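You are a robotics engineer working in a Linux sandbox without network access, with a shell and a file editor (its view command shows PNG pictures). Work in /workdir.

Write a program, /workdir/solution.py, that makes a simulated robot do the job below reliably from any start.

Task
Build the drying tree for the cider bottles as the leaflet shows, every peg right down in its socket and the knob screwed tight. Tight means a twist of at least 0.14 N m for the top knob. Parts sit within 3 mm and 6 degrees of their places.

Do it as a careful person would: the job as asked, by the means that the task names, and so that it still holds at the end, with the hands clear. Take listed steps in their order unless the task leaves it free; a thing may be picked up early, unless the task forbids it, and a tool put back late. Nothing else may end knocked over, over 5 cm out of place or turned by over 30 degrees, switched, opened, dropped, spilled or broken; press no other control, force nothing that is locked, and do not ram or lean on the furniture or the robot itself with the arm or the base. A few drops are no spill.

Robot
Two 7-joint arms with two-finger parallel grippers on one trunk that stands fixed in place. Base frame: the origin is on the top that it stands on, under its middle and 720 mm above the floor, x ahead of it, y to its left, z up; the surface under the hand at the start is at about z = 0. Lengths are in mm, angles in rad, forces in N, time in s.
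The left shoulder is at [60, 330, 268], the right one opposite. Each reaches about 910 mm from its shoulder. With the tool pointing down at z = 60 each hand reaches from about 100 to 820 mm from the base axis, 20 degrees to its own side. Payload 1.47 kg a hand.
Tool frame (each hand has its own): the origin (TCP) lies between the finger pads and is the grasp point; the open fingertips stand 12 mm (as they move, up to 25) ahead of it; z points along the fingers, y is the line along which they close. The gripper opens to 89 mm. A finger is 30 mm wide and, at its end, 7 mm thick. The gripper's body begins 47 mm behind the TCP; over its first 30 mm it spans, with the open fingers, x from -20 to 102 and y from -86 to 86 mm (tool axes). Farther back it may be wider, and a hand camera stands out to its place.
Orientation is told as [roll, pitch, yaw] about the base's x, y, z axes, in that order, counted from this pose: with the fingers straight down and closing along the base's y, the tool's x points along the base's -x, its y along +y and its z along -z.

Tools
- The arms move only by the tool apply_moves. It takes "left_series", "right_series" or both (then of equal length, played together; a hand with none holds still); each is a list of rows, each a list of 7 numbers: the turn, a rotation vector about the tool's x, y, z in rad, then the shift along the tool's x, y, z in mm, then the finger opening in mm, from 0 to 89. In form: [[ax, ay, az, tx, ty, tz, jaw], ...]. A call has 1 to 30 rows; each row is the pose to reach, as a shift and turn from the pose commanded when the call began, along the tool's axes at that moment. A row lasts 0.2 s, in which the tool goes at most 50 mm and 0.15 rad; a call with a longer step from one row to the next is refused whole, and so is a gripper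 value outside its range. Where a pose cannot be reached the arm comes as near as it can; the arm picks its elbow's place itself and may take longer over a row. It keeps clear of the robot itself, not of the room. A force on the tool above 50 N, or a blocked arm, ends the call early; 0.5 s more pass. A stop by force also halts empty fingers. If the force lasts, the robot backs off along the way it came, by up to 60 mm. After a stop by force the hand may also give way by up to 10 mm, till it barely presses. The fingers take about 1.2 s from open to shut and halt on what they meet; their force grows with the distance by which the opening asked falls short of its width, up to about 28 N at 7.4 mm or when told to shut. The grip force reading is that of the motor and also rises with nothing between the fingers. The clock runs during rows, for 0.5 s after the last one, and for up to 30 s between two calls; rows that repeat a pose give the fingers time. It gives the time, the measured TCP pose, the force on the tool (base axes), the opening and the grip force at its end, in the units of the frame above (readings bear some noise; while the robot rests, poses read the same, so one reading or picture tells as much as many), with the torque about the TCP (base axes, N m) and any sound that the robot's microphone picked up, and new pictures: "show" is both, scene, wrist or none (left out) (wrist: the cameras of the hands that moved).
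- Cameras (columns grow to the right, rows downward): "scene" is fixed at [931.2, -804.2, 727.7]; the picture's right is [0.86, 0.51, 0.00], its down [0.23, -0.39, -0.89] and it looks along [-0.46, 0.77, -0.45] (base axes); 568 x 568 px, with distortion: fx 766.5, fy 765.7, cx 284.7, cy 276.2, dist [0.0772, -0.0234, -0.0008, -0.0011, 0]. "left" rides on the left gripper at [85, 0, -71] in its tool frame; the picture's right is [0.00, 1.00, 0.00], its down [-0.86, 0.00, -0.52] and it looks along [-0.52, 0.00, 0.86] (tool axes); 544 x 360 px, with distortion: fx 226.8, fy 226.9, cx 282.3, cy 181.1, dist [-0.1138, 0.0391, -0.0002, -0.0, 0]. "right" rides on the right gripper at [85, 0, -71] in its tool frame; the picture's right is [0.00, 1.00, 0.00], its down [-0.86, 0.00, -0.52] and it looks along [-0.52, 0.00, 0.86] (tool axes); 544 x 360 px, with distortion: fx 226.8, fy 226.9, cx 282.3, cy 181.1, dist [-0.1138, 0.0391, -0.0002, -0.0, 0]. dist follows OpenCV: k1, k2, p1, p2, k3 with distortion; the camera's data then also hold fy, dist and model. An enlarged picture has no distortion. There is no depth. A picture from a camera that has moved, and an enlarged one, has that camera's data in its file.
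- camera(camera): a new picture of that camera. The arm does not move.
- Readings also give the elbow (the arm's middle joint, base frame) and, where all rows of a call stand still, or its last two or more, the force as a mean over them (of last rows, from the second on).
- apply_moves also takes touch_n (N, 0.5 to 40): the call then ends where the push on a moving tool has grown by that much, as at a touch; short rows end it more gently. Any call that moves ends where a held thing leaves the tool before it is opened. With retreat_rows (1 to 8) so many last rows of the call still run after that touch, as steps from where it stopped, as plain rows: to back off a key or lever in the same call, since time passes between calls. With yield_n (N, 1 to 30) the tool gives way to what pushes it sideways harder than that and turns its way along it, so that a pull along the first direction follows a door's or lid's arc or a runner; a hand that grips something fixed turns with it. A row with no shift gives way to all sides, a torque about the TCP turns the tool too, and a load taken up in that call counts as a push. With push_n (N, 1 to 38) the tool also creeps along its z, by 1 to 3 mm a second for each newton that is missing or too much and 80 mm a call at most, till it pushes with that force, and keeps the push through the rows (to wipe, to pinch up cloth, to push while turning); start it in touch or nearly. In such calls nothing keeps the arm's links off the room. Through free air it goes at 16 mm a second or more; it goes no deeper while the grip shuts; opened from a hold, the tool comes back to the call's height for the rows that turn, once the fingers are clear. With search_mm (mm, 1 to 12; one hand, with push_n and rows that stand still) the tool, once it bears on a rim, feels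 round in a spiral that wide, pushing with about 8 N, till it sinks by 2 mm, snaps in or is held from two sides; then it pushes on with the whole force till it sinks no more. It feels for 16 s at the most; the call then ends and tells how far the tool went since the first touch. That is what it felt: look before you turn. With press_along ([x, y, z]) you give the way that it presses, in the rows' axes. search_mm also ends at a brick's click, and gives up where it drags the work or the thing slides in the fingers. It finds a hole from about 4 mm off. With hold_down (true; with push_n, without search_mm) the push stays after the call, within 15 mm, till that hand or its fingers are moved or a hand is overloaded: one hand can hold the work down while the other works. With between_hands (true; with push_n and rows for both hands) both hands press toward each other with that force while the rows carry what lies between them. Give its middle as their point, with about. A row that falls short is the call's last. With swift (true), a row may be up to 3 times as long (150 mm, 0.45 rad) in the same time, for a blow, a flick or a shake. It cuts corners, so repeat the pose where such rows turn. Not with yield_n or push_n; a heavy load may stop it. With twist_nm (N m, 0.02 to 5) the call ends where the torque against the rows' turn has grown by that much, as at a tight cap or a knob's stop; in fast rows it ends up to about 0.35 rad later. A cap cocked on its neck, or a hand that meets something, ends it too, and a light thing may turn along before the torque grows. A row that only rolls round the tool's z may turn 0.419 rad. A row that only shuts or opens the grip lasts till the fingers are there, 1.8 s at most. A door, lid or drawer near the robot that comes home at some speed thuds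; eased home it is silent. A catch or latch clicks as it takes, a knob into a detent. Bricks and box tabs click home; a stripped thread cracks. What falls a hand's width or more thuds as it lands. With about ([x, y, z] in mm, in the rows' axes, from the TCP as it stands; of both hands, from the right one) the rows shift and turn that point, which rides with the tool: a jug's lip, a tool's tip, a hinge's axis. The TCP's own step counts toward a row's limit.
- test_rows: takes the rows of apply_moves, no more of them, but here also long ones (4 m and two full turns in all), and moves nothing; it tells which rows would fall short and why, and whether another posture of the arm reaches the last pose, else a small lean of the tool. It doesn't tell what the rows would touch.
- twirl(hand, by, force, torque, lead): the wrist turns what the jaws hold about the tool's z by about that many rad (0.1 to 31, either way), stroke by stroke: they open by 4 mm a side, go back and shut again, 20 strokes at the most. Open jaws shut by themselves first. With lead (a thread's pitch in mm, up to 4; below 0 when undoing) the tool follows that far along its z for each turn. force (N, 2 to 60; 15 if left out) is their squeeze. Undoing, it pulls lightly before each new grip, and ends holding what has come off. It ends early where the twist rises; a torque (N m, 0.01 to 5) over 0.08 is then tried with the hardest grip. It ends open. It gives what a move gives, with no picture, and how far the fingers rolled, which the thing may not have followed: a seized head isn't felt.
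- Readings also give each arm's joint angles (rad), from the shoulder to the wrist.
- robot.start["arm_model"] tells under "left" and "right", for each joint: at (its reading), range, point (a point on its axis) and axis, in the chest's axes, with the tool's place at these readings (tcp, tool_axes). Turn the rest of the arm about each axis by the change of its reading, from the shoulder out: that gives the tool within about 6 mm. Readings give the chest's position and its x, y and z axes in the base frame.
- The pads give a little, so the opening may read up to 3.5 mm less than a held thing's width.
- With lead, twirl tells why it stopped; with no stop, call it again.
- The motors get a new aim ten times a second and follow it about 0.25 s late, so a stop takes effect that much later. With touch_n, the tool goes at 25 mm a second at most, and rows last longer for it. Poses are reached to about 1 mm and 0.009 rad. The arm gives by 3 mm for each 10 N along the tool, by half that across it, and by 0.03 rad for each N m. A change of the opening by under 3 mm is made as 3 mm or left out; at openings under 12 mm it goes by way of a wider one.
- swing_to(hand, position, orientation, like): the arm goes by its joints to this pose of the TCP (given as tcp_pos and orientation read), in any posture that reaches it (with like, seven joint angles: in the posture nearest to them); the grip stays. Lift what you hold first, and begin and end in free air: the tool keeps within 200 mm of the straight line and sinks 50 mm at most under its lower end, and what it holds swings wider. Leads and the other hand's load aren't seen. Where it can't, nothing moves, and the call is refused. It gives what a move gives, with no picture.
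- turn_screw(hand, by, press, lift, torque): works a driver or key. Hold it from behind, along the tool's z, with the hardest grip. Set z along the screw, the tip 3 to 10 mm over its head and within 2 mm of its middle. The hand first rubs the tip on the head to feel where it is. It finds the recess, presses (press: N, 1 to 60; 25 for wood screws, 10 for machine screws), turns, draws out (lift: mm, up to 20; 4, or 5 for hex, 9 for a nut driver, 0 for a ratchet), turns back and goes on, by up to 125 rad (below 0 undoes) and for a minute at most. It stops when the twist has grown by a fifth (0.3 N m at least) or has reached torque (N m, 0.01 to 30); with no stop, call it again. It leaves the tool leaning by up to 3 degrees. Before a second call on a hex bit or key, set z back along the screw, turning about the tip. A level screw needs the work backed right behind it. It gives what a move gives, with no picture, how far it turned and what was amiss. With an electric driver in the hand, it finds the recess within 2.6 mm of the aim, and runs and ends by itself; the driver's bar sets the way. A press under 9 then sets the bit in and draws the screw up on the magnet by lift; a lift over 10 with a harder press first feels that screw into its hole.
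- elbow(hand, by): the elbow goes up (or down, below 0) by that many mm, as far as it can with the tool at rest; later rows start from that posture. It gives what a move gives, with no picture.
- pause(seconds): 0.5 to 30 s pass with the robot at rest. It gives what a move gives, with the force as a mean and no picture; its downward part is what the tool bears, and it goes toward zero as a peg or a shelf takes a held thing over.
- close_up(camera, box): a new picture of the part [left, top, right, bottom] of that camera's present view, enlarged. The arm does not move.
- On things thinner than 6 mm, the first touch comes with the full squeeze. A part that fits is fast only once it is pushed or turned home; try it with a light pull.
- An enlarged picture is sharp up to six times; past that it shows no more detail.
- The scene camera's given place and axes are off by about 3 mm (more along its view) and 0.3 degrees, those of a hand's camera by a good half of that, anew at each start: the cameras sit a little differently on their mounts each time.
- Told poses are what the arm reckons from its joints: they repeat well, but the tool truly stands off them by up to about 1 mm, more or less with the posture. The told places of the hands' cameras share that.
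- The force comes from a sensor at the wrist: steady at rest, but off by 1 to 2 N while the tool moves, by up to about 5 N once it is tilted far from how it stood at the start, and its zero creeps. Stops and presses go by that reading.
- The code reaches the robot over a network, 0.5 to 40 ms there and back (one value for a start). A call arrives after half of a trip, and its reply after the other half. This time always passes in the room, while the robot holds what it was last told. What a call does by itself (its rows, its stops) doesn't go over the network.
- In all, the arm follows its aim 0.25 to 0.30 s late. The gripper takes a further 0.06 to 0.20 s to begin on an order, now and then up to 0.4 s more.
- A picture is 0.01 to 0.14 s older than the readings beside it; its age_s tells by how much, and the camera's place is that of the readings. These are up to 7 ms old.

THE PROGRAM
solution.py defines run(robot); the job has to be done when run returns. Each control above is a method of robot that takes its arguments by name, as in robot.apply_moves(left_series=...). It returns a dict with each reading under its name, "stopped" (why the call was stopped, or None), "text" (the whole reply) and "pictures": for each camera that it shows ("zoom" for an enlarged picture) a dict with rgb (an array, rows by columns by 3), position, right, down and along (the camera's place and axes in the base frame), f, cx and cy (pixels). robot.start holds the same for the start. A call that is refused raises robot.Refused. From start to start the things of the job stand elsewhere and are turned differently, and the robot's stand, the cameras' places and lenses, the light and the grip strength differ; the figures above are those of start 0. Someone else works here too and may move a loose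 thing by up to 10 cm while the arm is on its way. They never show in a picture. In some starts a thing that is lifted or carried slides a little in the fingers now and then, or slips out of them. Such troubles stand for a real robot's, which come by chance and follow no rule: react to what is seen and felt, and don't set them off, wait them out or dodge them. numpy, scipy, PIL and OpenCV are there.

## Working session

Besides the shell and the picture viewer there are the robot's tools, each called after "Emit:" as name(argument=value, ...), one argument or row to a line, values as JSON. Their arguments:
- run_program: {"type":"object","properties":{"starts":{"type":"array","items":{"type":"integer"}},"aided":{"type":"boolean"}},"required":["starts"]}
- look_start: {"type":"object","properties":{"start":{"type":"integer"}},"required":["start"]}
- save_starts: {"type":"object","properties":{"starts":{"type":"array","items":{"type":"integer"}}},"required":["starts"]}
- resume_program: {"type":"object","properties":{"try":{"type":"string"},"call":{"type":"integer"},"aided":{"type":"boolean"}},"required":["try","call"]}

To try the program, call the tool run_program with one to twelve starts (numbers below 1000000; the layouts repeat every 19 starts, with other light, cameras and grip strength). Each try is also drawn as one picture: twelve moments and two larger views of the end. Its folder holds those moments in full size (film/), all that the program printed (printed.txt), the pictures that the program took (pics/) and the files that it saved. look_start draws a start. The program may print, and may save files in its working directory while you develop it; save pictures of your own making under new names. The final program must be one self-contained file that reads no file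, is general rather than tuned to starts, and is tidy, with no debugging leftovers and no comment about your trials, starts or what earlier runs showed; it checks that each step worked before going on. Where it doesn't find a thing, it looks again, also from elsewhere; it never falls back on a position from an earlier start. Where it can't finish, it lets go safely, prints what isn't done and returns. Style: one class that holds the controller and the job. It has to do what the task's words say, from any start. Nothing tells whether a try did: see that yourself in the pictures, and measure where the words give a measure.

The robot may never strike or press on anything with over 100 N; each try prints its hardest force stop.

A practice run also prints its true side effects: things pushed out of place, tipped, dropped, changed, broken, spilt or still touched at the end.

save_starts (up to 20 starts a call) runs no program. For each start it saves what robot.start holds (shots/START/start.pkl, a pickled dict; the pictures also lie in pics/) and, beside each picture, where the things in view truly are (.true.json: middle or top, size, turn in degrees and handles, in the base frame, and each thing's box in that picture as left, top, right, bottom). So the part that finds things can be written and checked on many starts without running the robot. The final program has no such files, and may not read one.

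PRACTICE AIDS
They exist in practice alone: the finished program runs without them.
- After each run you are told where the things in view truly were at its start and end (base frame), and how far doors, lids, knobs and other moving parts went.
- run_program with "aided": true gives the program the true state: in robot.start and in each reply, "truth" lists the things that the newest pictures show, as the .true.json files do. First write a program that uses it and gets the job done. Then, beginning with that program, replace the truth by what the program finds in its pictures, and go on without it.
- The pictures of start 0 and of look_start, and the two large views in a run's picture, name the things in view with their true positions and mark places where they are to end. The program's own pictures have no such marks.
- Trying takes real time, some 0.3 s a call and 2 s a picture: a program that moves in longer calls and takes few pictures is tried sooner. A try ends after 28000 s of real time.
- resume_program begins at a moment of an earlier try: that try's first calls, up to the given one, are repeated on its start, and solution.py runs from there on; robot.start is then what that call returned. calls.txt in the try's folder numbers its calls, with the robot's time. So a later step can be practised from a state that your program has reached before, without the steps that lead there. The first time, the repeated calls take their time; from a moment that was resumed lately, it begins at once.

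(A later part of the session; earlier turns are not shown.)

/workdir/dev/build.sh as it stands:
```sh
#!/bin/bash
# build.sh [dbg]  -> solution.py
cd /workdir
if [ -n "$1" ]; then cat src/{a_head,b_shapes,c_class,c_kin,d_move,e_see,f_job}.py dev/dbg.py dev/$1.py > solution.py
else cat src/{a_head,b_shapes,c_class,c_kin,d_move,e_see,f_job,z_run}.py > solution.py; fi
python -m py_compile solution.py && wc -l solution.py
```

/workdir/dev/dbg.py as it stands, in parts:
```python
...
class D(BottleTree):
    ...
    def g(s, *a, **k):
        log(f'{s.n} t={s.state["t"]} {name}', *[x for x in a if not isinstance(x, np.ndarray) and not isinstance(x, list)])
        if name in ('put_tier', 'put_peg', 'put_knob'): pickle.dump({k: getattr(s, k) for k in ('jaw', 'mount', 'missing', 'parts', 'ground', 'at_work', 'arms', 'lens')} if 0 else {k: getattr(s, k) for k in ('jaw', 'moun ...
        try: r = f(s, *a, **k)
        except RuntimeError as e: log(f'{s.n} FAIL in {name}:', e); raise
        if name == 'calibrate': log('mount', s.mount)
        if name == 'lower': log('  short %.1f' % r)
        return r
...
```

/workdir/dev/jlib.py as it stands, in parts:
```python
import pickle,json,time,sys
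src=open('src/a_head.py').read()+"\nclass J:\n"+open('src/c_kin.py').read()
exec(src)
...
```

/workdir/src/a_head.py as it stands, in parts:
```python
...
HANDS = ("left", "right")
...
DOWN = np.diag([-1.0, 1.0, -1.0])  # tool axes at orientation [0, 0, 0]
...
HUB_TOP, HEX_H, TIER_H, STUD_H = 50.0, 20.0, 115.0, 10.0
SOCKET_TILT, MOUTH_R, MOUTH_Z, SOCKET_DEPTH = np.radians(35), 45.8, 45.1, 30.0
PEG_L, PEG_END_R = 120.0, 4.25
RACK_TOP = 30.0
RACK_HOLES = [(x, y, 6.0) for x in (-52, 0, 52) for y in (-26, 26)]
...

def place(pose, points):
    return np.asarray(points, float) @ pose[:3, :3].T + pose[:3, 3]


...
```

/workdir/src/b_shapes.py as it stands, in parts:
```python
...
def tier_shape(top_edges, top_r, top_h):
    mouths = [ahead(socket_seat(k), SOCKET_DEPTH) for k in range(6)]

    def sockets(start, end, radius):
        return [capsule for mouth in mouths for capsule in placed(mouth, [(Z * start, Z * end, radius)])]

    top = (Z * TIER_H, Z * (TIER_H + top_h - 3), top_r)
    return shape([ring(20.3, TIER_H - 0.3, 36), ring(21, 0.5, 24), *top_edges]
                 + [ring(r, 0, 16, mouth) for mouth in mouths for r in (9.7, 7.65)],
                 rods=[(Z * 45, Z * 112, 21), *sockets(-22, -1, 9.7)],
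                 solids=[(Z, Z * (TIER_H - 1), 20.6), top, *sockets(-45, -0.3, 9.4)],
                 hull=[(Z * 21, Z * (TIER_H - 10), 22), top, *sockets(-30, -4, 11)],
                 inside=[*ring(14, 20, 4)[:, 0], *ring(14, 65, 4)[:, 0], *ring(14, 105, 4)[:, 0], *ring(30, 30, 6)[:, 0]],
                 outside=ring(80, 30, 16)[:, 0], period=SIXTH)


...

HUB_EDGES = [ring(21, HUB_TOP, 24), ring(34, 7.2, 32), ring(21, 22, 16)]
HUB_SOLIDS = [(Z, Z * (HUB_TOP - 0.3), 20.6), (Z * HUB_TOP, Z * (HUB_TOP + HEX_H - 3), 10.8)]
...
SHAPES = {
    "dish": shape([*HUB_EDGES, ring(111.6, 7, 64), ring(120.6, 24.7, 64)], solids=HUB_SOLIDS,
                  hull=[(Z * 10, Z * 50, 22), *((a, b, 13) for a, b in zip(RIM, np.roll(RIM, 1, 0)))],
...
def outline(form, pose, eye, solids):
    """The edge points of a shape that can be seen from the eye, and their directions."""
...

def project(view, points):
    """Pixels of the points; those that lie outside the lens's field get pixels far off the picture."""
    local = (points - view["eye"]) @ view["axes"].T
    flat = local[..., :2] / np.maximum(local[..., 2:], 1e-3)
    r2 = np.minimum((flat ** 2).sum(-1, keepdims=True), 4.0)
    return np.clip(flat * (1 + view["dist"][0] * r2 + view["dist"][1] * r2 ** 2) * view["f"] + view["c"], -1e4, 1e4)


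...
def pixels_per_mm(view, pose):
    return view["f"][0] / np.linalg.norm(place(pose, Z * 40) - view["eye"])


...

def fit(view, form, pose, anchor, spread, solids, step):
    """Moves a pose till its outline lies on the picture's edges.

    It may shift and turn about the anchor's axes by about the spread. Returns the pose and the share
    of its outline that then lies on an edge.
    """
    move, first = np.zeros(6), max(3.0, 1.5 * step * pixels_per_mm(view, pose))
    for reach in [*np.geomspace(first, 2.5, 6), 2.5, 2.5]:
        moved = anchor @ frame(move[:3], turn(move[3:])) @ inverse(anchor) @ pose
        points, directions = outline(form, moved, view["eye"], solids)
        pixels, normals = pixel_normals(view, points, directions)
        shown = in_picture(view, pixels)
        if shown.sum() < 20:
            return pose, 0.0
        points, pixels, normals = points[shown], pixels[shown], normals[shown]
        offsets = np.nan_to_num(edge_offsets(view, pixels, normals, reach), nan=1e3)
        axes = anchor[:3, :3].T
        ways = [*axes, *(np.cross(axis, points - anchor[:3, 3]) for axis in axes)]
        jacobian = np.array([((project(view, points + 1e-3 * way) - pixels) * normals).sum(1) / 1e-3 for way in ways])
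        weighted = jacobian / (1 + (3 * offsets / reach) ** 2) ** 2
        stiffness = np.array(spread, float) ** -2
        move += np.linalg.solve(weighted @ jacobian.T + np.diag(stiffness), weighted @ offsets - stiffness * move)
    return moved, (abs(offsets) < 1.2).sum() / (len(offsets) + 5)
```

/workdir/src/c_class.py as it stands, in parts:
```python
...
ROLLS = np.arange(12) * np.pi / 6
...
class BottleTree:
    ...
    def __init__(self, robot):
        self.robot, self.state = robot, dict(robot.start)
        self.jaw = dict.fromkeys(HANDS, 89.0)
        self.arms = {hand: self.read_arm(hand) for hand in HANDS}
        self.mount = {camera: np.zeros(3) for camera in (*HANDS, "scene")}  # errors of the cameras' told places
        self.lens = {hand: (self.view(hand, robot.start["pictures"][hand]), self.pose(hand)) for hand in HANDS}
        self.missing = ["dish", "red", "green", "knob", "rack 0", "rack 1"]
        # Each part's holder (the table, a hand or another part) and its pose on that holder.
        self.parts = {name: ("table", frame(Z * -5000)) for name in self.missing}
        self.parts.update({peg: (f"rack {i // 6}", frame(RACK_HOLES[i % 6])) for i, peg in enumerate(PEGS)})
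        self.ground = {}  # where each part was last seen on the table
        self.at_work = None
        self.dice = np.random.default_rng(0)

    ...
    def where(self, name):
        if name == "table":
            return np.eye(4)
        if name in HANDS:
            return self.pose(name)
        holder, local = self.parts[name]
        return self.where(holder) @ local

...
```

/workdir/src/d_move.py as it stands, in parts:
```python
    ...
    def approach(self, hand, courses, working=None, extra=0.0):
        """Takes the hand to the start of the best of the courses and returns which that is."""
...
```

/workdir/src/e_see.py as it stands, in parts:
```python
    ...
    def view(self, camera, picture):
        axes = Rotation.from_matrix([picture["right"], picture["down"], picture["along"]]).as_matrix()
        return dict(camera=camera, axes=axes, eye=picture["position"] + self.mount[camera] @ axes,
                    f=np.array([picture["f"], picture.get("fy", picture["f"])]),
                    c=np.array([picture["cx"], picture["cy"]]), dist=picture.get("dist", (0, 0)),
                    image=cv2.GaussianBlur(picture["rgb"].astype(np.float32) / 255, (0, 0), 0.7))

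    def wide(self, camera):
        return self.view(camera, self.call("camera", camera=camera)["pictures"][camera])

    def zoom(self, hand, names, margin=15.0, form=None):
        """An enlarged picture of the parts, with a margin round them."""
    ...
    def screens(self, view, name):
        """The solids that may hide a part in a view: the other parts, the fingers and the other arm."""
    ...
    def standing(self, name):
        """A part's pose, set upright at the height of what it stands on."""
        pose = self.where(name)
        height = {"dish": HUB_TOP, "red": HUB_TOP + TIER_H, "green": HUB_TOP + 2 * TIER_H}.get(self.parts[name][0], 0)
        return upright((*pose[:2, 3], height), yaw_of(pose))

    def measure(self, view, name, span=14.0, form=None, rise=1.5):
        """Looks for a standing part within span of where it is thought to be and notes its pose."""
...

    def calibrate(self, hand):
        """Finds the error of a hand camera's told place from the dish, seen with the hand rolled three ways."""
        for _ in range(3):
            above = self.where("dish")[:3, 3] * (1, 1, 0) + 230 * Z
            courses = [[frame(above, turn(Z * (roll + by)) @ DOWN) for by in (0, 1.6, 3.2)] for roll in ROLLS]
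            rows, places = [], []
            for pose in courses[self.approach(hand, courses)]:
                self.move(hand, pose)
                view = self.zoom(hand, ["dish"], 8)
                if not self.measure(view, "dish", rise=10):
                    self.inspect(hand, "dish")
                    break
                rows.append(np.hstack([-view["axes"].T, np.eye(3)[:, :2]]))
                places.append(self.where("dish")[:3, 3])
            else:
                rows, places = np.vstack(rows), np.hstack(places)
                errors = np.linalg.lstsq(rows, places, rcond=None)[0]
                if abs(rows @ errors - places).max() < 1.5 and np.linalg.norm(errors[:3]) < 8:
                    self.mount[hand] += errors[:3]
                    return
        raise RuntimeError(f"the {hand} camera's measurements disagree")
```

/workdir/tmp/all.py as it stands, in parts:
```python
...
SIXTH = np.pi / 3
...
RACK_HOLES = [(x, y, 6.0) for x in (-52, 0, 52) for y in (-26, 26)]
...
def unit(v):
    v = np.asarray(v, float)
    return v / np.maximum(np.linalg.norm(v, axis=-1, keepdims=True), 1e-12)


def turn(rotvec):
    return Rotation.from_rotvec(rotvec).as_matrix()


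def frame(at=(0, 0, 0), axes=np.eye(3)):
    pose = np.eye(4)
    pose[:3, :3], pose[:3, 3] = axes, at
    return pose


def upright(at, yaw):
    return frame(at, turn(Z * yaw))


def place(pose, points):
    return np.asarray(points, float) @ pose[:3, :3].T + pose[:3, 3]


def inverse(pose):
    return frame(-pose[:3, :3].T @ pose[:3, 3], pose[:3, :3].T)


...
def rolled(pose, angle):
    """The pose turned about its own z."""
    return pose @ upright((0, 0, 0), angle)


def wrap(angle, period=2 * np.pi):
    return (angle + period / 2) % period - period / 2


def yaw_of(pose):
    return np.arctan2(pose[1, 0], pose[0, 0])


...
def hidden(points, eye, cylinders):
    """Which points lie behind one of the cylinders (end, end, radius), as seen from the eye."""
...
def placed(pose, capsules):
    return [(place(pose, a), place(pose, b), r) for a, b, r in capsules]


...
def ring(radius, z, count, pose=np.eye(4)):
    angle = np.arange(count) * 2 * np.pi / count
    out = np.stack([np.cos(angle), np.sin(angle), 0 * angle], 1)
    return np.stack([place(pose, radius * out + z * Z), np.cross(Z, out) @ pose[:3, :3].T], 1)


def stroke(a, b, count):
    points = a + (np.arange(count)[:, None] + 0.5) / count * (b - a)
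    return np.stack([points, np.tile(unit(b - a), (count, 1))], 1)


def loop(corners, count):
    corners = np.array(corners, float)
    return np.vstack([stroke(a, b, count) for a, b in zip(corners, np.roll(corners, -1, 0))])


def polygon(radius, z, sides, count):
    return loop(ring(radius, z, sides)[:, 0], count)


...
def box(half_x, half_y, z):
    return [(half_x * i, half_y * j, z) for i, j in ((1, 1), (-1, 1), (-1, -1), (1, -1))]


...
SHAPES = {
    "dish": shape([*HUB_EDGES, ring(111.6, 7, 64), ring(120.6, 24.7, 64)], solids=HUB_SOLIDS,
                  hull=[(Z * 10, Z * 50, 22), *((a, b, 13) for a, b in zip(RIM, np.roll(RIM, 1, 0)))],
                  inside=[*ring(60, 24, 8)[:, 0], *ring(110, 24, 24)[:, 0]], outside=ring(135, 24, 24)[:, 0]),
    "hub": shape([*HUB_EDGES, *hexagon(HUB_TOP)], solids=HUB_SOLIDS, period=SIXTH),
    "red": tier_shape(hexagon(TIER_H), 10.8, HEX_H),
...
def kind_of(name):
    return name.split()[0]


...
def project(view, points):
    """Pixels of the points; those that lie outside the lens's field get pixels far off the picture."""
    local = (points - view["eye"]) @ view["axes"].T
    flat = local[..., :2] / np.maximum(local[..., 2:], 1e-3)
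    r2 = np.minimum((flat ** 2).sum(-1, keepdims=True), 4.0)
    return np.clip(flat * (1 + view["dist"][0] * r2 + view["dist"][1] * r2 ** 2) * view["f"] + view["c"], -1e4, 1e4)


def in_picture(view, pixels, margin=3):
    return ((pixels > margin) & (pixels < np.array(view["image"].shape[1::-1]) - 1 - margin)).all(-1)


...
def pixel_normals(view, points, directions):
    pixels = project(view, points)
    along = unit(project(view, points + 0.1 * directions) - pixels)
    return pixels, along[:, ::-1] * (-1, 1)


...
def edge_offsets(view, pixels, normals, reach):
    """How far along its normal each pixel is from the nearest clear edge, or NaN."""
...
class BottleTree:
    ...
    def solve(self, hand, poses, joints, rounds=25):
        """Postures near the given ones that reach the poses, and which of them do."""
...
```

Emit:
run_program(
  starts=[0,13,11,4],
  aided=true,
)

```text
start 0: the program ran to its end; ended at 224 s after 139 calls; force stops 0; side effects: none; picture: runs/010_start0/film.png
truly, at the start (base frame, mm): drip dish middle [292.0, 221.0, 35.0], turned 170.0 degrees; red tier middle [390.0, -150.0, 68.0], turned 82.0 degrees; green tier middle [291.0, 670.0, 63.0], turned -170.0 degrees; bottle peg middle [239.0, -95.0, 66.0], turned 77.0 degrees; bottle peg middle [251.0, -44.0, 66.0], turned 77.0 degrees; bottle peg middle [263.0, 6.0, 66.0], turned 77.0 degrees; bottle peg middle [188.0, -83.0, 66.0], turned 77.0 degrees; bottle peg middle [200.0, -33.0, 66.0], turned 77.0 degrees; bottle peg middle [212.0, 18.0, 66.0], turned 77.0 degrees; bottle peg middle [313.0, 406.0, 66.0], turned 87.0 degrees; bottle peg middle [316.0, 458.0, 66.0], turned 87.0 degrees; bottle peg middle [318.0, 509.0, 66.0], turned 87.0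 degrees; bottle peg middle [261.0, 408.0, 66.0], turned 87.0 degrees; bottle peg middle [264.0, 460.0, 66.0], turned 87.0 degrees; bottle peg middle [266.0, 512.0, 66.0], turned 87.0 degrees; top knob middle [439.0, 601.0, 18.0], turned 54.0 degrees
truly, at the end (base frame, mm): drip dish middle [292.0, 221.0, 35.0], turned 170.0 degrees; red tier middle [390.0, -150.0, 68.0], turned 82.0 degrees; green tier middle [291.0, 670.0, 63.0], turned -170.0 degrees; bottle peg middle [239.0, -95.0, 66.0], turned 77.0 degrees; bottle peg middle [251.0, -44.0, 66.0], turned 77.0 degrees; bottle peg middle [263.0, 6.0, 66.0], turned 77.0 degrees; bottle peg middle [188.0, -83.0, 66.0], turned 77.0 degrees; bottle peg middle [200.0, -33.0, 66.0], turned 77.0 degrees; bottle peg middle [212.0, 18.0, 66.0], turned 77.0 degrees; bottle peg middle [313.0, 406.0, 66.0], turned 87.0 degrees; bottle peg middle [316.0, 458.0, 66.0], turned 87.0 degrees; bottle peg middle [318.0, 509.0, 66.0], turned 87.0 degrees; bottle peg middle [261.0, 408.0, 66.0], turned 87.0 degrees; bottle peg middle [264.0, 460.0, 66.0], turned 87.0 degrees; bottle peg middle [266.0, 512.0, 66.0], turned 87.0 degrees; top knob middle [439.0, 601.0, 18.0], turned 54.0 degrees
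60

start 13: the program ran to its end; ended at 222 s after 146 calls; force stops 0; side effects: none; picture: runs/010_start13/film.png
truly, at the start (base frame, mm): drip dish middle [257.0, 291.0, 35.0], turned -90.0 degrees; red tier middle [464.0, 33.0, 68.0], turned 18.0 degrees; green tier middle [483.0, 465.0, 63.0], turned 91.0 degrees; bottle peg middle [258.0, -56.0, 66.0], turned 106.0 degrees; bottle peg middle [244.0, -6.0, 66.0], turned 106.0 degrees; bottle peg middle [230.0, 44.0, 66.0], turned 106.0 degrees; bottle peg middle [208.0, -70.0, 66.0], turned 106.0 degrees; bottle peg middle [194.0, -20.0, 66.0], turned 106.0 degrees; bottle peg middle [180.0, 31.0, 66.0], turned 106.0 degrees; bottle peg middle [249.0, 483.0, 66.0], turned 86.0 degrees; bottle peg middle [252.0, 535.0, 66.0], turned 86.0 degrees; bottle peg middle [256.0, 587.0, 66.0], turned 86.0 degrees; bottle peg middle [197.0, 486.0, 66.0], turned 86.0 degrees; bottle peg middle [201.0, 538.0, 66.0], turned 86.0 degrees; bottle peg middle [204.0, 590.0, 66.0], turned 86.0 degrees; top knob middle [464.0, 570.0, 18.0], turned 101.0 degrees
truly, at the end (base frame, mm): drip dish middle [257.0, 291.0, 35.0], turned -90.0 degrees; red tier middle [464.0, 33.0, 68.0], turned 18.0 degrees; green tier middle [483.0, 465.0, 63.0], turned 91.0 degrees; bottle peg middle [258.0, -56.0, 66.0], turned 106.0 degrees; bottle peg middle [244.0, -6.0, 66.0], turned 106.0 degrees; bottle peg middle [230.0, 44.0, 66.0], turned 106.0 degrees; bottle peg middle [208.0, -70.0, 66.0], turned 106.0 degrees; bottle peg middle [194.0, -20.0, 66.0], turned 106.0 degrees; bottle peg middle [180.0, 31.0, 66.0], turned 106.0 degrees; bottle peg middle [249.0, 483.0, 66.0], turned 86.0 degrees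; bottle peg middle [252.0, 535.0, 66.0], turned 86.0 degrees; bottle peg middle [256.0, 587.0, 66.0], turned 86.0 degrees; bottle peg middle [197.0, 486.0, 66.0], turned 86.0 degrees; bottle peg middle [201.0, 538.0, 66.0], turned 86.0 degrees; bottle peg middle [204.0, 590.0, 66.0], turned 86.0 degrees; top knob middle [464.0, 570.0, 18.0], turned 101.0 degrees
60

start 11: the program ran to its end; ended at 225 s after 141 calls; force stops 0; side effects: none; picture: runs/010_start11/film.png
truly, at the start (base frame, mm): drip dish middle [394.0, 135.0, 35.0], turned 39.0 degrees; red tier middle [297.0, -168.0, 68.0], turned 93.0 degrees; green tier middle [637.0, 200.0, 63.0], turned -145.0 degrees; bottle peg middle [177.0, -120.0, 66.0], turned 57.0 degrees; bottle peg middle [205.0, -76.0, 66.0], turned 57.0 degrees; bottle peg middle [233.0, -32.0, 66.0], turned 57.0 degrees; bottle peg middle [133.0, -92.0, 66.0], turned 57.0 degrees; bottle peg middle [162.0, -48.0, 66.0], turned 57.0 degrees; bottle peg middle [190.0, -4.0, 66.0], turned 57.0 degrees; bottle peg middle [491.0, 359.0, 66.0], turned 25.0 degrees; bottle peg middle [538.0, 381.0, 66.0], turned 25.0 degrees; bottle peg middle [585.0, 403.0, 66.0], turned 25.0 degrees; bottle peg middle [469.0, 406.0, 66.0], turned 25.0 degrees; bottle peg middle [516.0, 428.0, 66.0], turned 25.0 degrees; bottle peg middle [563.0, 450.0, 66.0], turned 25.0 degrees; top knob middle [715.0, 343.0, 18.0], turned 41.0 degrees
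truly, at the end (base frame, mm): drip dish middle [394.0, 135.0, 35.0], turned 39.0 degrees; red tier middle [297.0, -168.0, 68.0], turned 93.0 degrees; green tier middle [637.0, 200.0, 63.0], turned -145.0 degrees; bottle peg middle [177.0, -120.0, 66.0], turned 57.0 degrees; bottle peg middle [205.0, -76.0, 66.0], turned 57.0 degrees; bottle peg middle [233.0, -32.0, 66.0], turned 57.0 degrees; bottle peg middle [133.0, -92.0, 66.0], turned 57.0 degrees; bottle peg middle [162.0, -48.0, 66.0], turned 57.0 degrees; bottle peg middle [190.0, -4.0, 66.0], turned 57.0 degrees; bottle peg middle [491.0, 359.0, 66.0], turned 25.0 degrees; bottle peg middle [538.0, 381.0, 66.0], turned 25.0 degrees; bottle peg middle [585.0, 403.0, 66.0], turned 25.0 degrees; bottle peg middle [469.0, 406.0, 66.0], turned 25.0 degrees; bottle peg middle [516.0, 428.0, 66.0], turned 25.0 degrees; bottle peg middle [563.0, 450.0, 66.0], turned 25.0 degrees; top knob middle [715.0, 343.0, 18.0], turned 41.0 degrees
60

start 4: the program ran to its end; ended at 233 s after 147 calls; force stops 0; side effects: none; picture: runs/010_start4/film.png
truly, at the start (base frame, mm): drip dish middle [411.0, 157.0, 35.0], turned -50.0 degrees; red tier middle [284.0, -91.0, 68.0], turned 155.0 degrees; green tier middle [690.0, 427.0, 63.0], turned -21.0 degrees; bottle peg middle [119.0, 25.0, 66.0], turned 14.0 degrees; bottle peg middle [170.0, 37.0, 66.0], turned 14.0 degrees; bottle peg middle [220.0, 49.0, 66.0], turned 14.0 degrees; bottle peg middle [107.0, 75.0, 66.0], turned 14.0 degrees; bottle peg middle [158.0, 88.0, 66.0], turned 14.0 degrees; bottle peg middle [208.0, 100.0, 66.0], turned 14.0 degrees; bottle peg middle [476.0, 421.0, 66.0], turned 48.0 degrees; bottle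 peg middle [511.0, 460.0, 66.0], turned 48.0 degrees; bottle peg middle [546.0, 498.0, 66.0], turned 48.0 degrees; bottle peg middle [438.0, 456.0, 66.0], turned 48.0 degrees; bottle peg middle [473.0, 495.0, 66.0], turned 48.0 degrees; bottle peg middle [508.0, 533.0, 66.0], turned 48.0 degrees; top knob middle [663.0, 287.0, 18.0], turned 27.0 degrees
truly, at the end (base frame, mm): drip dish middle [411.0, 157.0, 35.0], turned -50.0 degrees; red tier middle [284.0, -91.0, 68.0], turned 155.0 degrees; green tier middle [690.0, 427.0, 63.0], turned -21.0 degrees; bottle peg middle [119.0, 25.0, 66.0], turned 14.0 degrees; bottle peg middle [170.0, 37.0, 66.0], turned 14.0 degrees; bottle peg middle [220.0, 49.0, 66.0], turned 14.0 degrees; bottle peg middle [107.0, 75.0, 66.0], turned 14.0 degrees; bottle peg middle [158.0, 88.0, 66.0], turned 14.0 degrees; bottle peg middle [208.0, 100.0, 66.0], turned 14.0 degrees; bottle peg middle [476.0, 421.0, 66.0], turned 48.0 degrees; bottle peg middle [511.0, 460.0, 66.0], turned 48.0 degrees; bottle peg middle [546.0, 498.0, 66.0], turned 48.0 degrees; bottle peg middle [438.0, 456.0, 66.0], turned 48.0 degrees; bottle peg middle [473.0, 495.0, 66.0], turned 48.0 degrees; bottle peg middle [508.0, 533.0, 66.0], turned 48.0 degrees; top knob middle [663.0, 287.0, 18.0], turned 27.0 degrees
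60
```

```bash
cd /workdir; grep -h "False\|skip\|REFUS" runs/010_*/log.txt | cut -c1-200; cat > dev/fit4.py <<'E'
exec(open('/workdir/dev/lib.py').read())
P0=dict(d_r1=111.6,d_z1=7,d_r2=120.6,d_z2=24.7,d_r3=124,d_z3=24.7,c_r=34,c_z=7.2,c_z2=22,h_r=21,h_r2=21,h_z=50,x_top=10.4,x_r=12.7,x_h=20,x_ch=17,
 t_topr=20.3,t_topz=114.7,t_footr=21,t_footz=.5,t_r=21,m_r=45.8,m_z=45.1,m_tilt=35,m_ro=9.7,m_ri=7.65,m_zi=0,s_r=9.7,
 k_r1=14,k_z1=36,k_r2=19,k_z2=31,k_r3=19,k_z3=17,k_r4=13,r_x=75,r_y=48,r_z=30,r_x0=75,r_y0=48,r_h=7.3,r_px=52,r_py=26)
names=list(P0)
def edges(kind,p):
    hexa=lambda f:[polygon(p['x_top'],f+p['x_h'],6,4),polygon(p['x_r'],f+p['x_ch'],6,4),polygon(p['x_r'],f,6,3)]
    hub=[ring(p['h_r'],p['h_z'],24),ring(p['c_r'],p['c_z'],32),ring(p['h_r2'],p['c_z2'],16)]
    if kind=='dish': return hub+[ring(p['d_r1'],p['d_z1'],64),ring(p['d_r2'],p['d_z2'],64),ring(p['d_r3'],p['d_z3'],64)],[]
    if kind=='hub': return hub+hexa(50),[]
    if kind in('red','green'):
        ms=[upright((0,0,0),k*SIXTH)@frame((p['m_r'],0,p['m_z']),turn(Y*np.radians(p['m_tilt']))) for k in range(6)]
        return [ring(p['t_topr'],p['t_topz'],36),ring(p['t_footr'],p['t_footz'],24)]+(hexa(115) if kind=='red' else [])+[np.vstack([ring(p['m_ro'],0,16,m) for m in ms]),np.vstack([ring(p['m_ri'],p['m_zi'],16,m) for m in ms])],[(Z*45,Z*112,p['t_r'],12)]+[(*c,4) for m in ms for c in placed(m,[(Z*-22,Z*-1,p['s_r'])])]
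    if kind=='knob': return [polygon(p['k_r1'],p['k_z1'],12,3),polygon(p['k_r2'],p['k_z2'],12,4),polygon(p['k_r3'],p['k_z3'],12,4),ring(p['k_r4'],0,24)],[]
    if kind=='rack': return [loop(box(p['r_x'],p['r_y'],p['r_z']),24),loop(box(p['r_x0'],p['r_y0'],0),12),np.vstack([ring(p['r_h'],p['r_z'],12,frame((x/52*p['r_px'],y/26*p['r_py'],0))) for x,y,_ in RACK_HOLES])],[]
def pts(E,eye):
    e,rods=E; e=list(e); r=[]
    for a,b,radius,n in rods:
        axis=unit(b-a); toward=eye-a-axis*((eye-a)@axis); near=min(radius/np.linalg.norm(toward),.99)
        for side in(-1,1):
            out=radius*(near*unit(toward)+side*np.sqrt(1-near**2)*np.cross(axis,unit(toward))); r.append(stroke(a+out,b+out,n))
    if r: e+= [np.vstack(r[:2]),np.vstack(r[2:])]
    return np.vstack(e),np.concatenate([np.full(len(x),i) for i,x in enumerate(e)])
V=[];cams={};groups={}
for f in sorted(glob.glob('runs/010_*/data.pkl')):
    for d in pickle.load(open(f,'rb')):
        if not d['ok']: continue
        d['view']['image']=(d['view']['image']>>8).astype(np.uint8); d['cam']=cams.setdefault((f,d['hand']),len(cams))
        k=(f,d['hand'],d['name'],d['up'])
        if k not in groups: groups[k]=[len(groups),upright((*d['pose'][:2,3],0),yaw_of(d['pose']))]
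        if d['kind']=='hub': groups[k][1]=upright(groups[k][1][:3,3],yaw_of(d['pose']))
        d['g']=k; d['vi']=len(V); V.append(d)
nP=len(names); oC=nP; oG=oC+6*len(cams); oV=oG+6*len(groups); N=oV+3*len(V)
th=np.zeros(N); th[:nP]=[P0[n] for n in names]; th0=th.copy()
sig=np.r_[np.full(nP,1.5),np.tile([1.5,1.5,2,.003,.003,.003],len(cams)),np.tile([20,20,.5,.002,.002,.2],len(groups)),np.full(3*len(V),.15)]
for n in('h_z','x_h','k_z1'): sig[names.index(n)]=.1
def viewof(d,t):
    c=t[oC+6*d['cam']:][:6]; v=d['view']; return dict(v,eye=v['eye']+c[:3]@v['axes']+t[oV+3*d['vi']:][:3],axes=turn(c[3:]).T@v['axes'])
def poseof(d,t):
    i,G=groups[d['g']]; g=t[oG+6*i:][:6]; return G@frame(g[:3],turn(g[3:]))
def EE(t): p=dict(zip(names,t)); return {k:edges(k,p) for k in('dish','hub','red','green','knob','rack')}
for it in range(7):
    E=EE(th); dE=[]
    for j in range(nP): t=th.copy(); t[j]+=.01; dE.append(EE(t))
    used={k:[j for j in range(nP) if not np.allclose(pts(dE[j][k],np.array([100,30,300.]))[0],pts(E[k],np.array([100,30,300.]))[0],atol=1e-9,rtol=0)] for k in E}
    H=np.diag(sig**-2.); b=-(th-th0)/sig**2; stats={}
    for d in V:
        k=d['kind']; v=viewof(d,th); T=poseof(d,th)
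        if it in(0,3,5):
            v['image']=d['view']['image'].astype(np.float32)/255; vv,TT=(dict(d['view'],image=v['image']),d['pose']) if it==0 else (v,T)
            if it==0: TT=rolled(TT,wrap(yaw_of(T)-yaw_of(TT))-wrap(yaw_of(T)-yaw_of(TT),SHAPES[k]['period'] or 1e-9))
            e,lab=pts(E[k],place(inverse(TT),vv['eye'])); P=place(TT,e[:,0]); px,nn=pixel_normals(vv,P,e[:,1]@TT[:3,:3].T)
            sol=d['screens']+placed(TT,SHAPES[k]['solids']); m=~hidden(P,vv['eye'],sol)&in_picture(vv,px); off=edge_offsets(vv,px,nn,2.5)
            d['m']=m&np.isfinite(off); d['obs']=(px+nn*off[:,None])[d['m']]; d['nn']=nn[d['m']]; d['lab']=lab; d['vis']=m
        def res(Ek,v,T): return ((project(v,place(T,pts(Ek,place(inverse(T),v['eye']))[0][d['m'],0]))-d['obs'])*d['nn']).sum(1)
        r=res(E[k],v,T); idx=used[k]+[*range(oC+6*d['cam'],oC+6*d['cam']+6)]+[*range(oG+6*groups[d['g']][0],oG+6*groups[d['g']][0]+6)]+[*range(oV+3*d['vi'],oV+3*d['vi']+3)]; J=[]
        for j in idx:
            if j<nP: J.append((res(dE[j][k],v,T)-r)/.01)
            else: t=th.copy(); t[j]+=1e-4; J.append((res(E[k],viewof(d,t),poseof(d,t))-r)/1e-4)
        J=np.array(J); w=(1/(1+(r/.7)**2)**2 if it>1 else np.ones(len(r)))/1.0**2
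        H[np.ix_(idx,idx)]+=(J*w)@J.T; b[idx]-=(J*w)@r
        for l in set(d['lab']):
            s=stats.setdefault((k,l),[0,[]]); s[0]+=(d['vis']&(d['lab']==l)).sum(); s[1]+=list(r[d['lab'][d['m']]==l])
    th+=np.linalg.solve(H,b)
sd=np.sqrt(np.diag(np.linalg.inv(H)))
print(' '.join(f'{n}={th[j]:.2f}({th[j]-th0[j]:+.1f}±{sd[j]:.2f})' for j,n in enumerate(names)))
for k,i in cams.items(): print(k,th[oC+6*i:][:3],th[oC+6*i+3:][:3]*1e3)
for k in sorted(stats): r=np.array(stats[k][1]); print(k[0],k[1],stats[k][0],'in %.2f'%((abs(r)<1.2).sum()/max(1,stats[k][0])),'mad %.2f'%(np.median(abs(r)) if len(r) else 0),end=' | ')
print()
for kind in('dish','red','green','knob','rack'): print(kind,np.array([th[oG+6*i+2] for k,(i,G) in groups.items() if kind_of(k[2])==kind]))
pickle.dump((names,th,cams,oC),open('tmp/fit4.pkl','wb'))
E
OMP_NUM_THREADS=1 timeout 560 python dev/fit4.py
```

```text
  7 measure green False share 0.34 [ 930. -105.    0.] yaw 0.0 moved [0. 0. 0.] err [ 447.  -570.    -0.5] yaw 29.0 tilt 0.0/0
d_r1=110.28(-1.3±0.13) d_z1=7.79(+0.8±0.11) d_r2=119.18(-1.4±0.14) d_z2=25.56(+0.9±0.10) d_r3=124.36(+0.4±0.15) d_z3=24.73(+0.0±0.14) c_r=33.83(-0.2±0.04) c_z=8.14(+0.9±0.08) c_z2=22.16(+0.2±0.17) h_r=20.97(-0.0±0.03) h_r2=20.93(-0.1±0.04) h_z=49.98(-0.0±0.05) x_top=10.43(+0.0±0.01) x_r=12.73(+0.0±0.02) x_h=20.01(+0.0±0.04) x_ch=16.97(-0.0±0.04) t_topr=20.14(-0.2±0.03) t_topz=115.68(+1.0±0.05) t_footr=20.98(-0.0±0.17) t_footz=0.50(-0.0±0.85) t_r=21.06(+0.1±0.03) m_r=45.84(+0.0±0.05) m_z=44.96(-0.1±0.10) m_tilt=35.17(+0.2±0.07) m_ro=9.79(+0.1±0.01) m_ri=7.67(+0.0±0.01) m_zi=0.19(+0.2±0.01) s_r=9.64(-0.1±0.01) k_r1=14.03(+0.0±0.02) k_z1=36.03(+0.0±0.09) k_r2=18.99(-0.0±0.02) k_z2=31.00(-0.0±0.09) k_r3=18.99(-0.0±0.03) k_z3=17.08(+0.1±0.12) k_r4=12.93(-0.1±0.05) r_x=74.98(-0.0±0.09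) r_y=47.98(-0.0±0.06) r_z=28.72(-1.3±0.20) r_x0=74.80(-0.2±0.11) r_y0=47.79(-0.2±0.08) r_h=7.36(+0.1±0.02) r_px=52.12(+0.1±0.07) r_py=26.07(+0.1±0.04)
('runs/010_start0/data.pkl', 'left') [-0.5  -0.91  1.47] [1.4  1.15 1.08]
('runs/010_start0/data.pkl', 'right') [ 1.95  0.35 -2.74] [-0.64 -0.27 -0.86]
('runs/010_start11/data.pkl', 'left') [ 0.88 -1.04  1.1 ] [ 1.03 -1.76 -1.83]
('runs/010_start11/data.pkl', 'right') [-0.75  1.35  1.03] [-4.87 -0.55 -0.13]
('runs/010_start13/data.pkl', 'left') [ 0.88 -0.88 -0.58] [3.85 1.43 0.87]
('runs/010_start13/data.pkl', 'right') [-0.35  0.93  1.22] [-6.63  0.65  0.47]
('runs/010_start4/data.pkl', 'left') [-0.69  0.09 -0.24] [-1.49  2.12  0.91]
('runs/010_start4/data.pkl', 'right') [-0.78 -0.09 -3.77] [ 2.1  -0.5  -0.13]
dish 0 1100 in 0.88 mad 0.20 | dish 1 1178 in 0.99 mad 0.16 | dish 2 367 in 0.89 mad 0.26 | dish 3 3072 in 0.99 mad 0.20 | dish 4 2980 in 0.99 mad 0.19 | dish 5 2852 in 0.71 mad 0.85 | green 0 864 in 0.87 mad 0.44 | green 1 34 in 0.97 mad 0.17 | green 2 1862 in 0.98 mad 0.14 | green 3 1860 in 0.90 mad 0.19 | green 4 576 in 0.96 mad 0.18 | green 5 867 in 0.94 mad 0.39 | hub 0 1100 in 0.86 mad 0.19 | hub 1 1178 in 0.99 mad 0.17 | hub 2 367 in 0.89 mad 0.16 | hub 3 1152 in 0.97 mad 0.11 | hub 4 1152 in 0.94 mad 0.12 | hub 5 492 in 0.76 mad 0.28 | knob 0 864 in 0.98 mad 0.13 | knob 1 1152 in 0.98 mad 0.11 | knob 2 583 in 0.83 mad 0.17 | knob 3 85 in 0.93 mad 0.13 | rack 0 3943 in 0.97 mad 0.17 | rack 1 624 in 0.87 mad 0.32 | rack 2 2302 in 0.97 mad 0.29 | red 0 1565 in 0.86 mad 0.39 | red 1 71 in 1.00 mad 0.10 | red 2 1152 in 0.97 mad 0.10 | red 3 1152 in 0.91 mad 0.14 | red 4 493 in 0.84 mad 0.15 | red 5 3744 in 0.98 mad 0.12 | red 6 3728 in 0.87 mad 0.19 | red 7 1152 in 0.99 mad 0.15 | red 8 1724 in 0.99 mad 0.23 | 
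dish [-0.16 -0.05  0.03 -0.21 -0.35 -0.38 -0.13 -0.15 -0.03 -0.01 -0.1  -0.02 -0.42 -0.25  0.1  -0.06]
red [-0.07  0.02 -0.12  0.08 -0.07  0.02  0.16  0.1   0.05  0.1   0.    0.15 -0.05 -0.11 -0.07 -0.19]
green [ 0.02  0.23 -0.15  0.18 -0.19  0.16  0.02  0.58]
knob [-0.08  0.19  0.28  0.11  0.1   0.26  0.12 -0.07]
rack [ 0.23 -0.31  0.05  0.01  0.24 -0.01  0.2   0.09 -0.13 -0.34  0.06 -0.04  0.07  0.13  0.05 -0.02]
```

```bash
cd /workdir && python - <<'E'
p='src/b_shapes.py'; s=open(p).read()
def rep(a,b,n=1):
    global s
    assert s.count(a)>=1,a
    s=s.replace(a,b)
rep("[ring(20.3, TIER_H - 0.3, 36), ring(21, 0.5, 24), *top_edges]","[ring(20, TIER_H, 20), ring(21, TIER_H - 1, 20), ring(21, 0.5, 24), *top_edges]")
rep("for r in (9.7, 7.65)]","for r in (9.8, 7.65)]")
rep("ring(34, 7.2, 32)","ring(33.9, 8, 32)")
rep("ring(111.6, 7, 64), ring(120.6, 24.7, 64)","ring(110.3, 7.7, 64), ring(119.2, 25.5, 64)")
rep('''    local = (points - view["eye"]) @ view["axes"].T
''','''    local = (points - view["eye"]) @ view["pose"][:3, :3]
''')
rep('''def project(view, points):''','''def seen_from(view, pose):
    return dict(view, pose=pose, eye=pose[:3, 3])


def project(view, points):''')
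i=s.index("def fit(view")
s=s[:i]+'''def edge_equations(view, form, pose, anchors, solids, reach):
    """Compares an outline with the picture's edges.

    Returns how far each point is from an edge, its weight, and how it moves for a shift and a turn
    about the axes of each anchor.
    """
    points, directions = outline(form, pose, view["eye"], solids)
    pixels, normals = pixel_normals(view, points, directions)
    shown = in_picture(view, pixels)
    points, pixels, normals = points[shown], pixels[shown], normals[shown]
    offsets = np.nan_to_num(edge_offsets(view, pixels, normals, reach), nan=1e3) if shown.any() else np.zeros(0)
    ways = [way for anchor in anchors for way in (
        *anchor[:3, :3].T, *(np.cross(axis, points - anchor[:3, 3]) for axis in anchor[:3, :3].T))]
    jacobian = np.array([((project(view, points + 1e-3 * way) - pixels) * normals).sum(1) / 1e-3 for way in ways])
    return offsets, (1 + (3 * offsets / reach) ** 2) ** -2, jacobian


def refined(move, spread, offsets, weights, jacobian):
    """One step of least squares for a move that is expected to be about as small as the spread."""
    stiffness, weighted = np.array(spread, float) ** -2, jacobian * weights
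    return move + np.linalg.solve(weighted @ jacobian.T + np.diag(stiffness), weighted @ offsets - stiffness * move)


def share_on_edges(offsets):
    return (abs(offsets) < 1.2).sum() / max(len(offsets) + 5, 40)


def fit(view, form, pose, anchor, spread, solids, step):
    """Moves a pose about the anchor till its outline lies on the edges. Also returns the share of it that does."""
    move, first = np.zeros(6), max(3.0, 1.5 * step * pixels_per_mm(view, pose))
    for reach in [*np.geomspace(first, 2.5, 6), 2.5, 2.5]:
        moved = anchor @ nudge(move) @ inverse(anchor) @ pose
        equations = edge_equations(view, form, moved, [anchor], solids, reach)
        move = refined(move, spread, *equations)
    return moved, share_on_edges(equations[0])


def fit_mount(views, form, pose):
    """The error of a camera's told pose, from views of one standing part, and the worst view's share on edges."""
    move, spread = np.zeros(12), (2, 2, 2, 0.004, 0.004, 0.004, 9, 9, 0.4, 0.002, 0.002, 1e-4)
    for reach in [*np.geomspace(12, 2.5, 6), 2.5, 2.5]:
        mount, moved = inverse(nudge(move[:6])), pose @ nudge(move[6:])
        offsets, weights, jacobians = zip(*(
            edge_equations(seen_from(view, view["pose"] @ mount), form, moved, [view["pose"], pose], solids, reach)
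            for view, solids in views))
        move = refined(move, spread, np.hstack(offsets), np.hstack(weights) / 4, np.hstack(jacobians))
    return mount, min(map(share_on_edges, offsets))
'''
open(p,'w').write(s)
p='src/a_head.py'; s=open(p).read()
rep("RACK_TOP = 30.0","RACK_TOP = 29.0")
rep('''def place(pose, points):''','''def nudge(move):
    """The pose for a shift and a rotation vector."""
    return frame(move[:3], turn(move[3:]))


def place(pose, points):''')
open(p,'w').write(s)
p='src/c_class.py'; s=open(p).read()
rep('''{camera: np.zeros(3) for camera in (*HANDS, "scene")}  # errors of the cameras' told places''','''{camera: np.eye(4) for camera in (*HANDS, "scene")}  # errors of the cameras' told poses''')
open(p,'w').write(s)
p='src/e_see.py'; s=open(p).read()
i=s.index("        axes = Rotation.from_matrix([picture"); j=s.index("    def wide(")
s=s[:i]+'''        axes = Rotation.from_matrix([picture["right"], picture["down"], picture["along"]]).as_matrix().T
        view = dict(camera=camera, f=np.array([picture["f"], picture.get("fy", picture["f"])]),
                    c=np.array([picture["cx"], picture["cy"]]), dist=picture.get("dist", (0, 0)),
                    image=cv2.GaussianBlur(picture["rgb"].astype(np.float32) / 255, (0, 0), 0.7))
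        return seen_from(view, frame(picture["position"], axes) @ self.mount[camera])

'''+s[j:]
i=s.index("    def calibrate(")
s=s[:i]+'''    def calibrate(self, hand):
        """Finds the error of a hand camera's told pose from views of the dish at several heights and rolls."""
        stops = ((240, 0), (240, 2.1), (135, 3.2), (135, 1.6), (135, 0))
        courses = [[frame(self.where("dish")[:3, 3] + up * Z, turn(Z * (roll + by)) @ DOWN) for up, by in stops]
                   for roll in ROLLS]
        views = []
        for pose in courses[self.approach(hand, courses)]:
            self.move(hand, pose)
            view = self.zoom(hand, ["dish"], 8)
            if not self.measure(view, "dish"):
                self.lose("dish")
            views.append((view, self.screens(view, "dish")))
        mount, share = fit_mount(views, SHAPES["dish"], self.standing("dish"))
        if share < 0.5:
            raise RuntimeError(f"the {hand} camera's views of the dish disagree")
        self.mount[hand] = self.mount[hand] @ mount
'''
open(p,'w').write(s)
E
cat > dev/t_cal.py <<'E'
exec(open('/workdir/dev/lib.py').read())
names,th,cams,oC=pickle.load(open('tmp/fit4.pkl','rb'))
for f in sorted(glob.glob('runs/010_*/data.pkl')):
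    data=pickle.load(open(f,'rb'))
    for d in data: v=d['view']; d['view']=seen_from(v,frame(v['eye'],v['axes'].T))
    V=lambda d,m=np.eye(4):seen_from(dict(d['view'],image=d['view']['image'].astype(np.float32)/65535),d['view']['pose']@m)
    for h in HANDS:
        D=[d for d in data if d['hand']==h and d['kind']=='dish'][:5]
        m,share=fit_mount([(V(d),d['screens']) for d in D],SHAPES['dish'],upright((*D[-1]['pose'][:2,3],0),0))
        c=th[oC+6*cams[f,h]:][:6]
        print(f[9:16],h,'%.2f'%share,m[:3,3],Rotation.from_matrix(m[:3,:3]).as_rotvec()*1e3,'| full',c[:3],c[3:]*1e3)
        for n in sorted({d['name'] for d in data if d['hand']==h}):
            P=[];S=[]
            for d in data:
                if d['hand']==h and d['name']==n and d['kind']!='hub':
                    T=upright((*d['pose'][:2,3],0),yaw_of(d['pose'])); T2,sh=fit(V(d,m),SHAPES[d['kind']],T,T,(5,5,10,.003,.003,.1),d['screens'],2.); P.append(T2[:3,3]); S.append(sh)
            P=np.array(P); print('    ',n,'z %.2f'%P[:,2].mean(),'sd',P.std(0),'share %.2f'%min(S),end='')
        print()
E
OMP_NUM_THREADS=1 timeout 560 python dev/t_cal.py
```

```text
start0/ left 0.94 [-0.33 -0.7   1.45] [1.31 1.42 0.9 ] | full [-0.5  -0.91  1.47] [1.4  1.15 1.08]
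     dish z 0.06 sd [0.09 0.11 0.09] share 0.94     green z 0.58 sd [0.23 0.23 0.15] share 0.92     knob z 0.05 sd [0.53 0.2  0.17] share 0.88     rack 0 z -0.27 sd [0.2  0.14 0.36] share 0.87     rack 1 z -0.11 sd [0.1  0.35 0.15] share 0.87     red z 0.37 sd [0.23 0.3  0.1 ] share 0.90
start0/ right 0.93 [ 2.02  0.61 -2.77] [-0.23 -0.21 -1.01] | full [ 1.95  0.35 -2.74] [-0.64 -0.27 -0.86]
     dish z -0.15 sd [0.15 0.1  0.14] share 0.94     red z -0.68 sd [0.95 1.42 0.51] share 0.39
start11 left 0.92 [ 0.5  -0.92  0.71] [ 0.09 -0.38 -0.38] | full [ 0.88 -1.04  1.1 ] [ 1.03 -1.76 -1.83]
     dish z -0.01 sd [0.07 0.08 0.13] share 0.92     green z 0.72 sd [0.23 0.16 0.24] share 0.86     knob z 0.55 sd [0.5  0.19 0.26] share 0.86     rack 0 z 0.11 sd [0.35 0.23 0.28] share 0.85     rack 1 z 0.39 sd [0.22 0.24 0.27] share 0.88     red z 0.62 sd [0.31 0.23 0.18] share 0.84
start11 right 0.93 [-0.41  1.57  0.98] [-5.06 -1.25 -0.28] | full [-0.75  1.35  1.03] [-4.87 -0.55 -0.13]
     dish z -0.01 sd [0.22 0.1  0.16] share 0.93     red z -0.01 sd [1.5  2.41 0.61] share 0.25
start13 left 0.95 [ 1.28 -0.64 -0.46] [ 4.19  0.81 -0.05] | full [ 0.88 -0.88 -0.58] [3.85 1.43 0.87]
     dish z -0.08 sd [0.11 0.11 0.15] share 0.95     green z -2.08 sd [1.15 1.9  0.29] share 0.41     knob z 0.08 sd [0.37 0.32 0.16] share 0.86     rack 0 z -1.55 sd [0.62 0.5  0.75] share 0.79     rack 1 z -0.55 sd [1.36 0.52 0.36] share 0.57     red z -1.05 sd [1.55 1.44 0.28] share 0.38
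start13 right 0.94 [-0.3   1.45  1.25] [-5.09  0.69  0.51] | full [-0.35  0.93  1.22] [-6.63  0.65  0.47]
     dish z -0.01 sd [0.08 0.1  0.17] share 0.94     red z -1.40 sd [1.8  1.87 0.99] share 0.27
start4/ left 0.93 [-0.07  0.68 -0.42] [-0.32  0.47 -0.41] | full [-0.69  0.09 -0.24] [-1.49  2.12  0.91]
     dish z -0.01 sd [0.24 0.15 0.18] share 0.94     green z 0.91 sd [0.27 0.11 0.3 ] share 0.89     knob z 0.36 sd [0.34 0.35 0.19] share 0.88     rack 0 z 0.05 sd [0.28 0.25 0.33] share 0.90     rack 1 z -0.04 sd [0.17 0.12 0.47] share 0.90     red z 0.50 sd [0.3  0.13 0.2 ] share 0.87
start4/ right 0.95 [-0.88 -0.1  -3.78] [1.79 0.12 0.46] | full [-0.78 -0.09 -3.77] [ 2.1  -0.5  -0.13]
     dish z -0.15 sd [0.44 1.15 0.62] share 0.36     red z -0.78 sd [1.84 1.09 0.7 ] share 0.37
```

```bash
cd /workdir && sed -i 's/np.radians(35), 45.8, 45.1, 30.0/np.radians(35), 45.85, 45.0, 30.0/' src/a_head.py && cat > dev/t_cal.py <<'E'
exec(open('/workdir/dev/lib.py').read())
R={}
def variants(k):
    e=SHAPES[k]['edges']; yield 'two',SHAPES[k]
    if k in('red','green'):
        yield 'one',dict(SHAPES[k],edges=np.vstack([ring(20.15,115.6,36),e[40:]]))
        yield 'none',dict(SHAPES[k],edges=e[40:])
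        yield 'two+',dict(SHAPES[k],edges=np.vstack([ring(20,115.4,20),ring(21,114.4,20),e[40:]]))
for f in sorted(glob.glob('runs/010_*/data.pkl')):
    data=pickle.load(open(f,'rb'))
    for d in data: v=d['view']; d['view']=seen_from(v,frame(v['eye'],v['axes'].T))
    V=lambda d,m=np.eye(4):seen_from(dict(d['view'],image=d['view']['image'].astype(np.float32)/65535),d['view']['pose']@m)
    for h in HANDS:
        D=[d for d in data if d['hand']==h and d['kind']=='dish'][:5]
        m,share=fit_mount([(V(d),d['screens']) for d in D],SHAPES['dish'],upright((*D[-1]['pose'][:2,3],0),0))
        for n in sorted({d['name'] for d in data if d['hand']==h}):
            for vn,form in variants(kind_of(n)):
                P=[];S=[]
                for d in data:
                    if d['hand']==h and d['name']==n and d['kind']!='hub':
                        v=V(d,m); T=v['pose']@inverse(d['view']['pose'])@d['pose']; T=upright(T[:3,3],yaw_of(T))
                        T2,sh=fit(v,form,T,T,(5,5,10,.003,.003,.1),d['screens'],2.); P.append(T2[:3,3]); S.append(sh)
                P=np.array(P); R.setdefault((kind_of(n),vn),[]).append([P[:,2].mean(),*P.std(0),min(S)])
for k,r in R.items(): r=np.array(r); print(k,'z',r[:,0],'mean',r.mean(0))
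E
OMP_NUM_THREADS=1 timeout 560 python dev/t_cal.py
```

```text
('dish', 'two') z [ 0.06  0.57 -0.01 -0.02 -0.08 -0.03 -0.01  1.42] mean [0.24 0.21 0.16 0.59 0.85]
('green', 'two') z [0.45 0.59 0.15 0.78] mean [0.49 0.26 0.18 0.2  0.9 ]
('green', 'one') z [0.47 0.61 0.19 0.8 ] mean [0.52 0.24 0.17 0.29 0.89]
('green', 'none') z [0.52 0.62 0.23 0.83] mean [0.55 0.25 0.17 0.22 0.89]
('green', 'two+') z [0.35 0.47 0.08 0.67] mean [0.39 0.28 0.21 0.21 0.9 ]
('knob', 'two') z [0.05 0.56 0.08 0.37] mean [0.26 0.43 0.26 0.19 0.87]
('rack', 'two') z [-0.27 -0.11  0.2   0.4  -0.78 -0.35  0.04 -0.05] mean [-0.11  0.22  0.2   0.28  0.88]
('red', 'two') z [0.26 0.23 0.51 0.4  0.24 0.36 0.39 0.05] mean [0.3  0.2  0.19 0.16 0.88]
('red', 'one') z [0.31 0.28 0.57 0.43 0.28 0.4  0.45 0.1 ] mean [0.35 0.2  0.19 0.16 0.88]
('red', 'none') z [0.31 0.3  0.57 0.45 0.3  0.42 0.46 0.12] mean [0.37 0.2  0.19 0.16 0.89]
('red', 'two+') z [0.29 0.26 0.57 0.44 0.27 0.38 0.43 0.09] mean [0.34 0.2  0.19 0.15 0.89]
```

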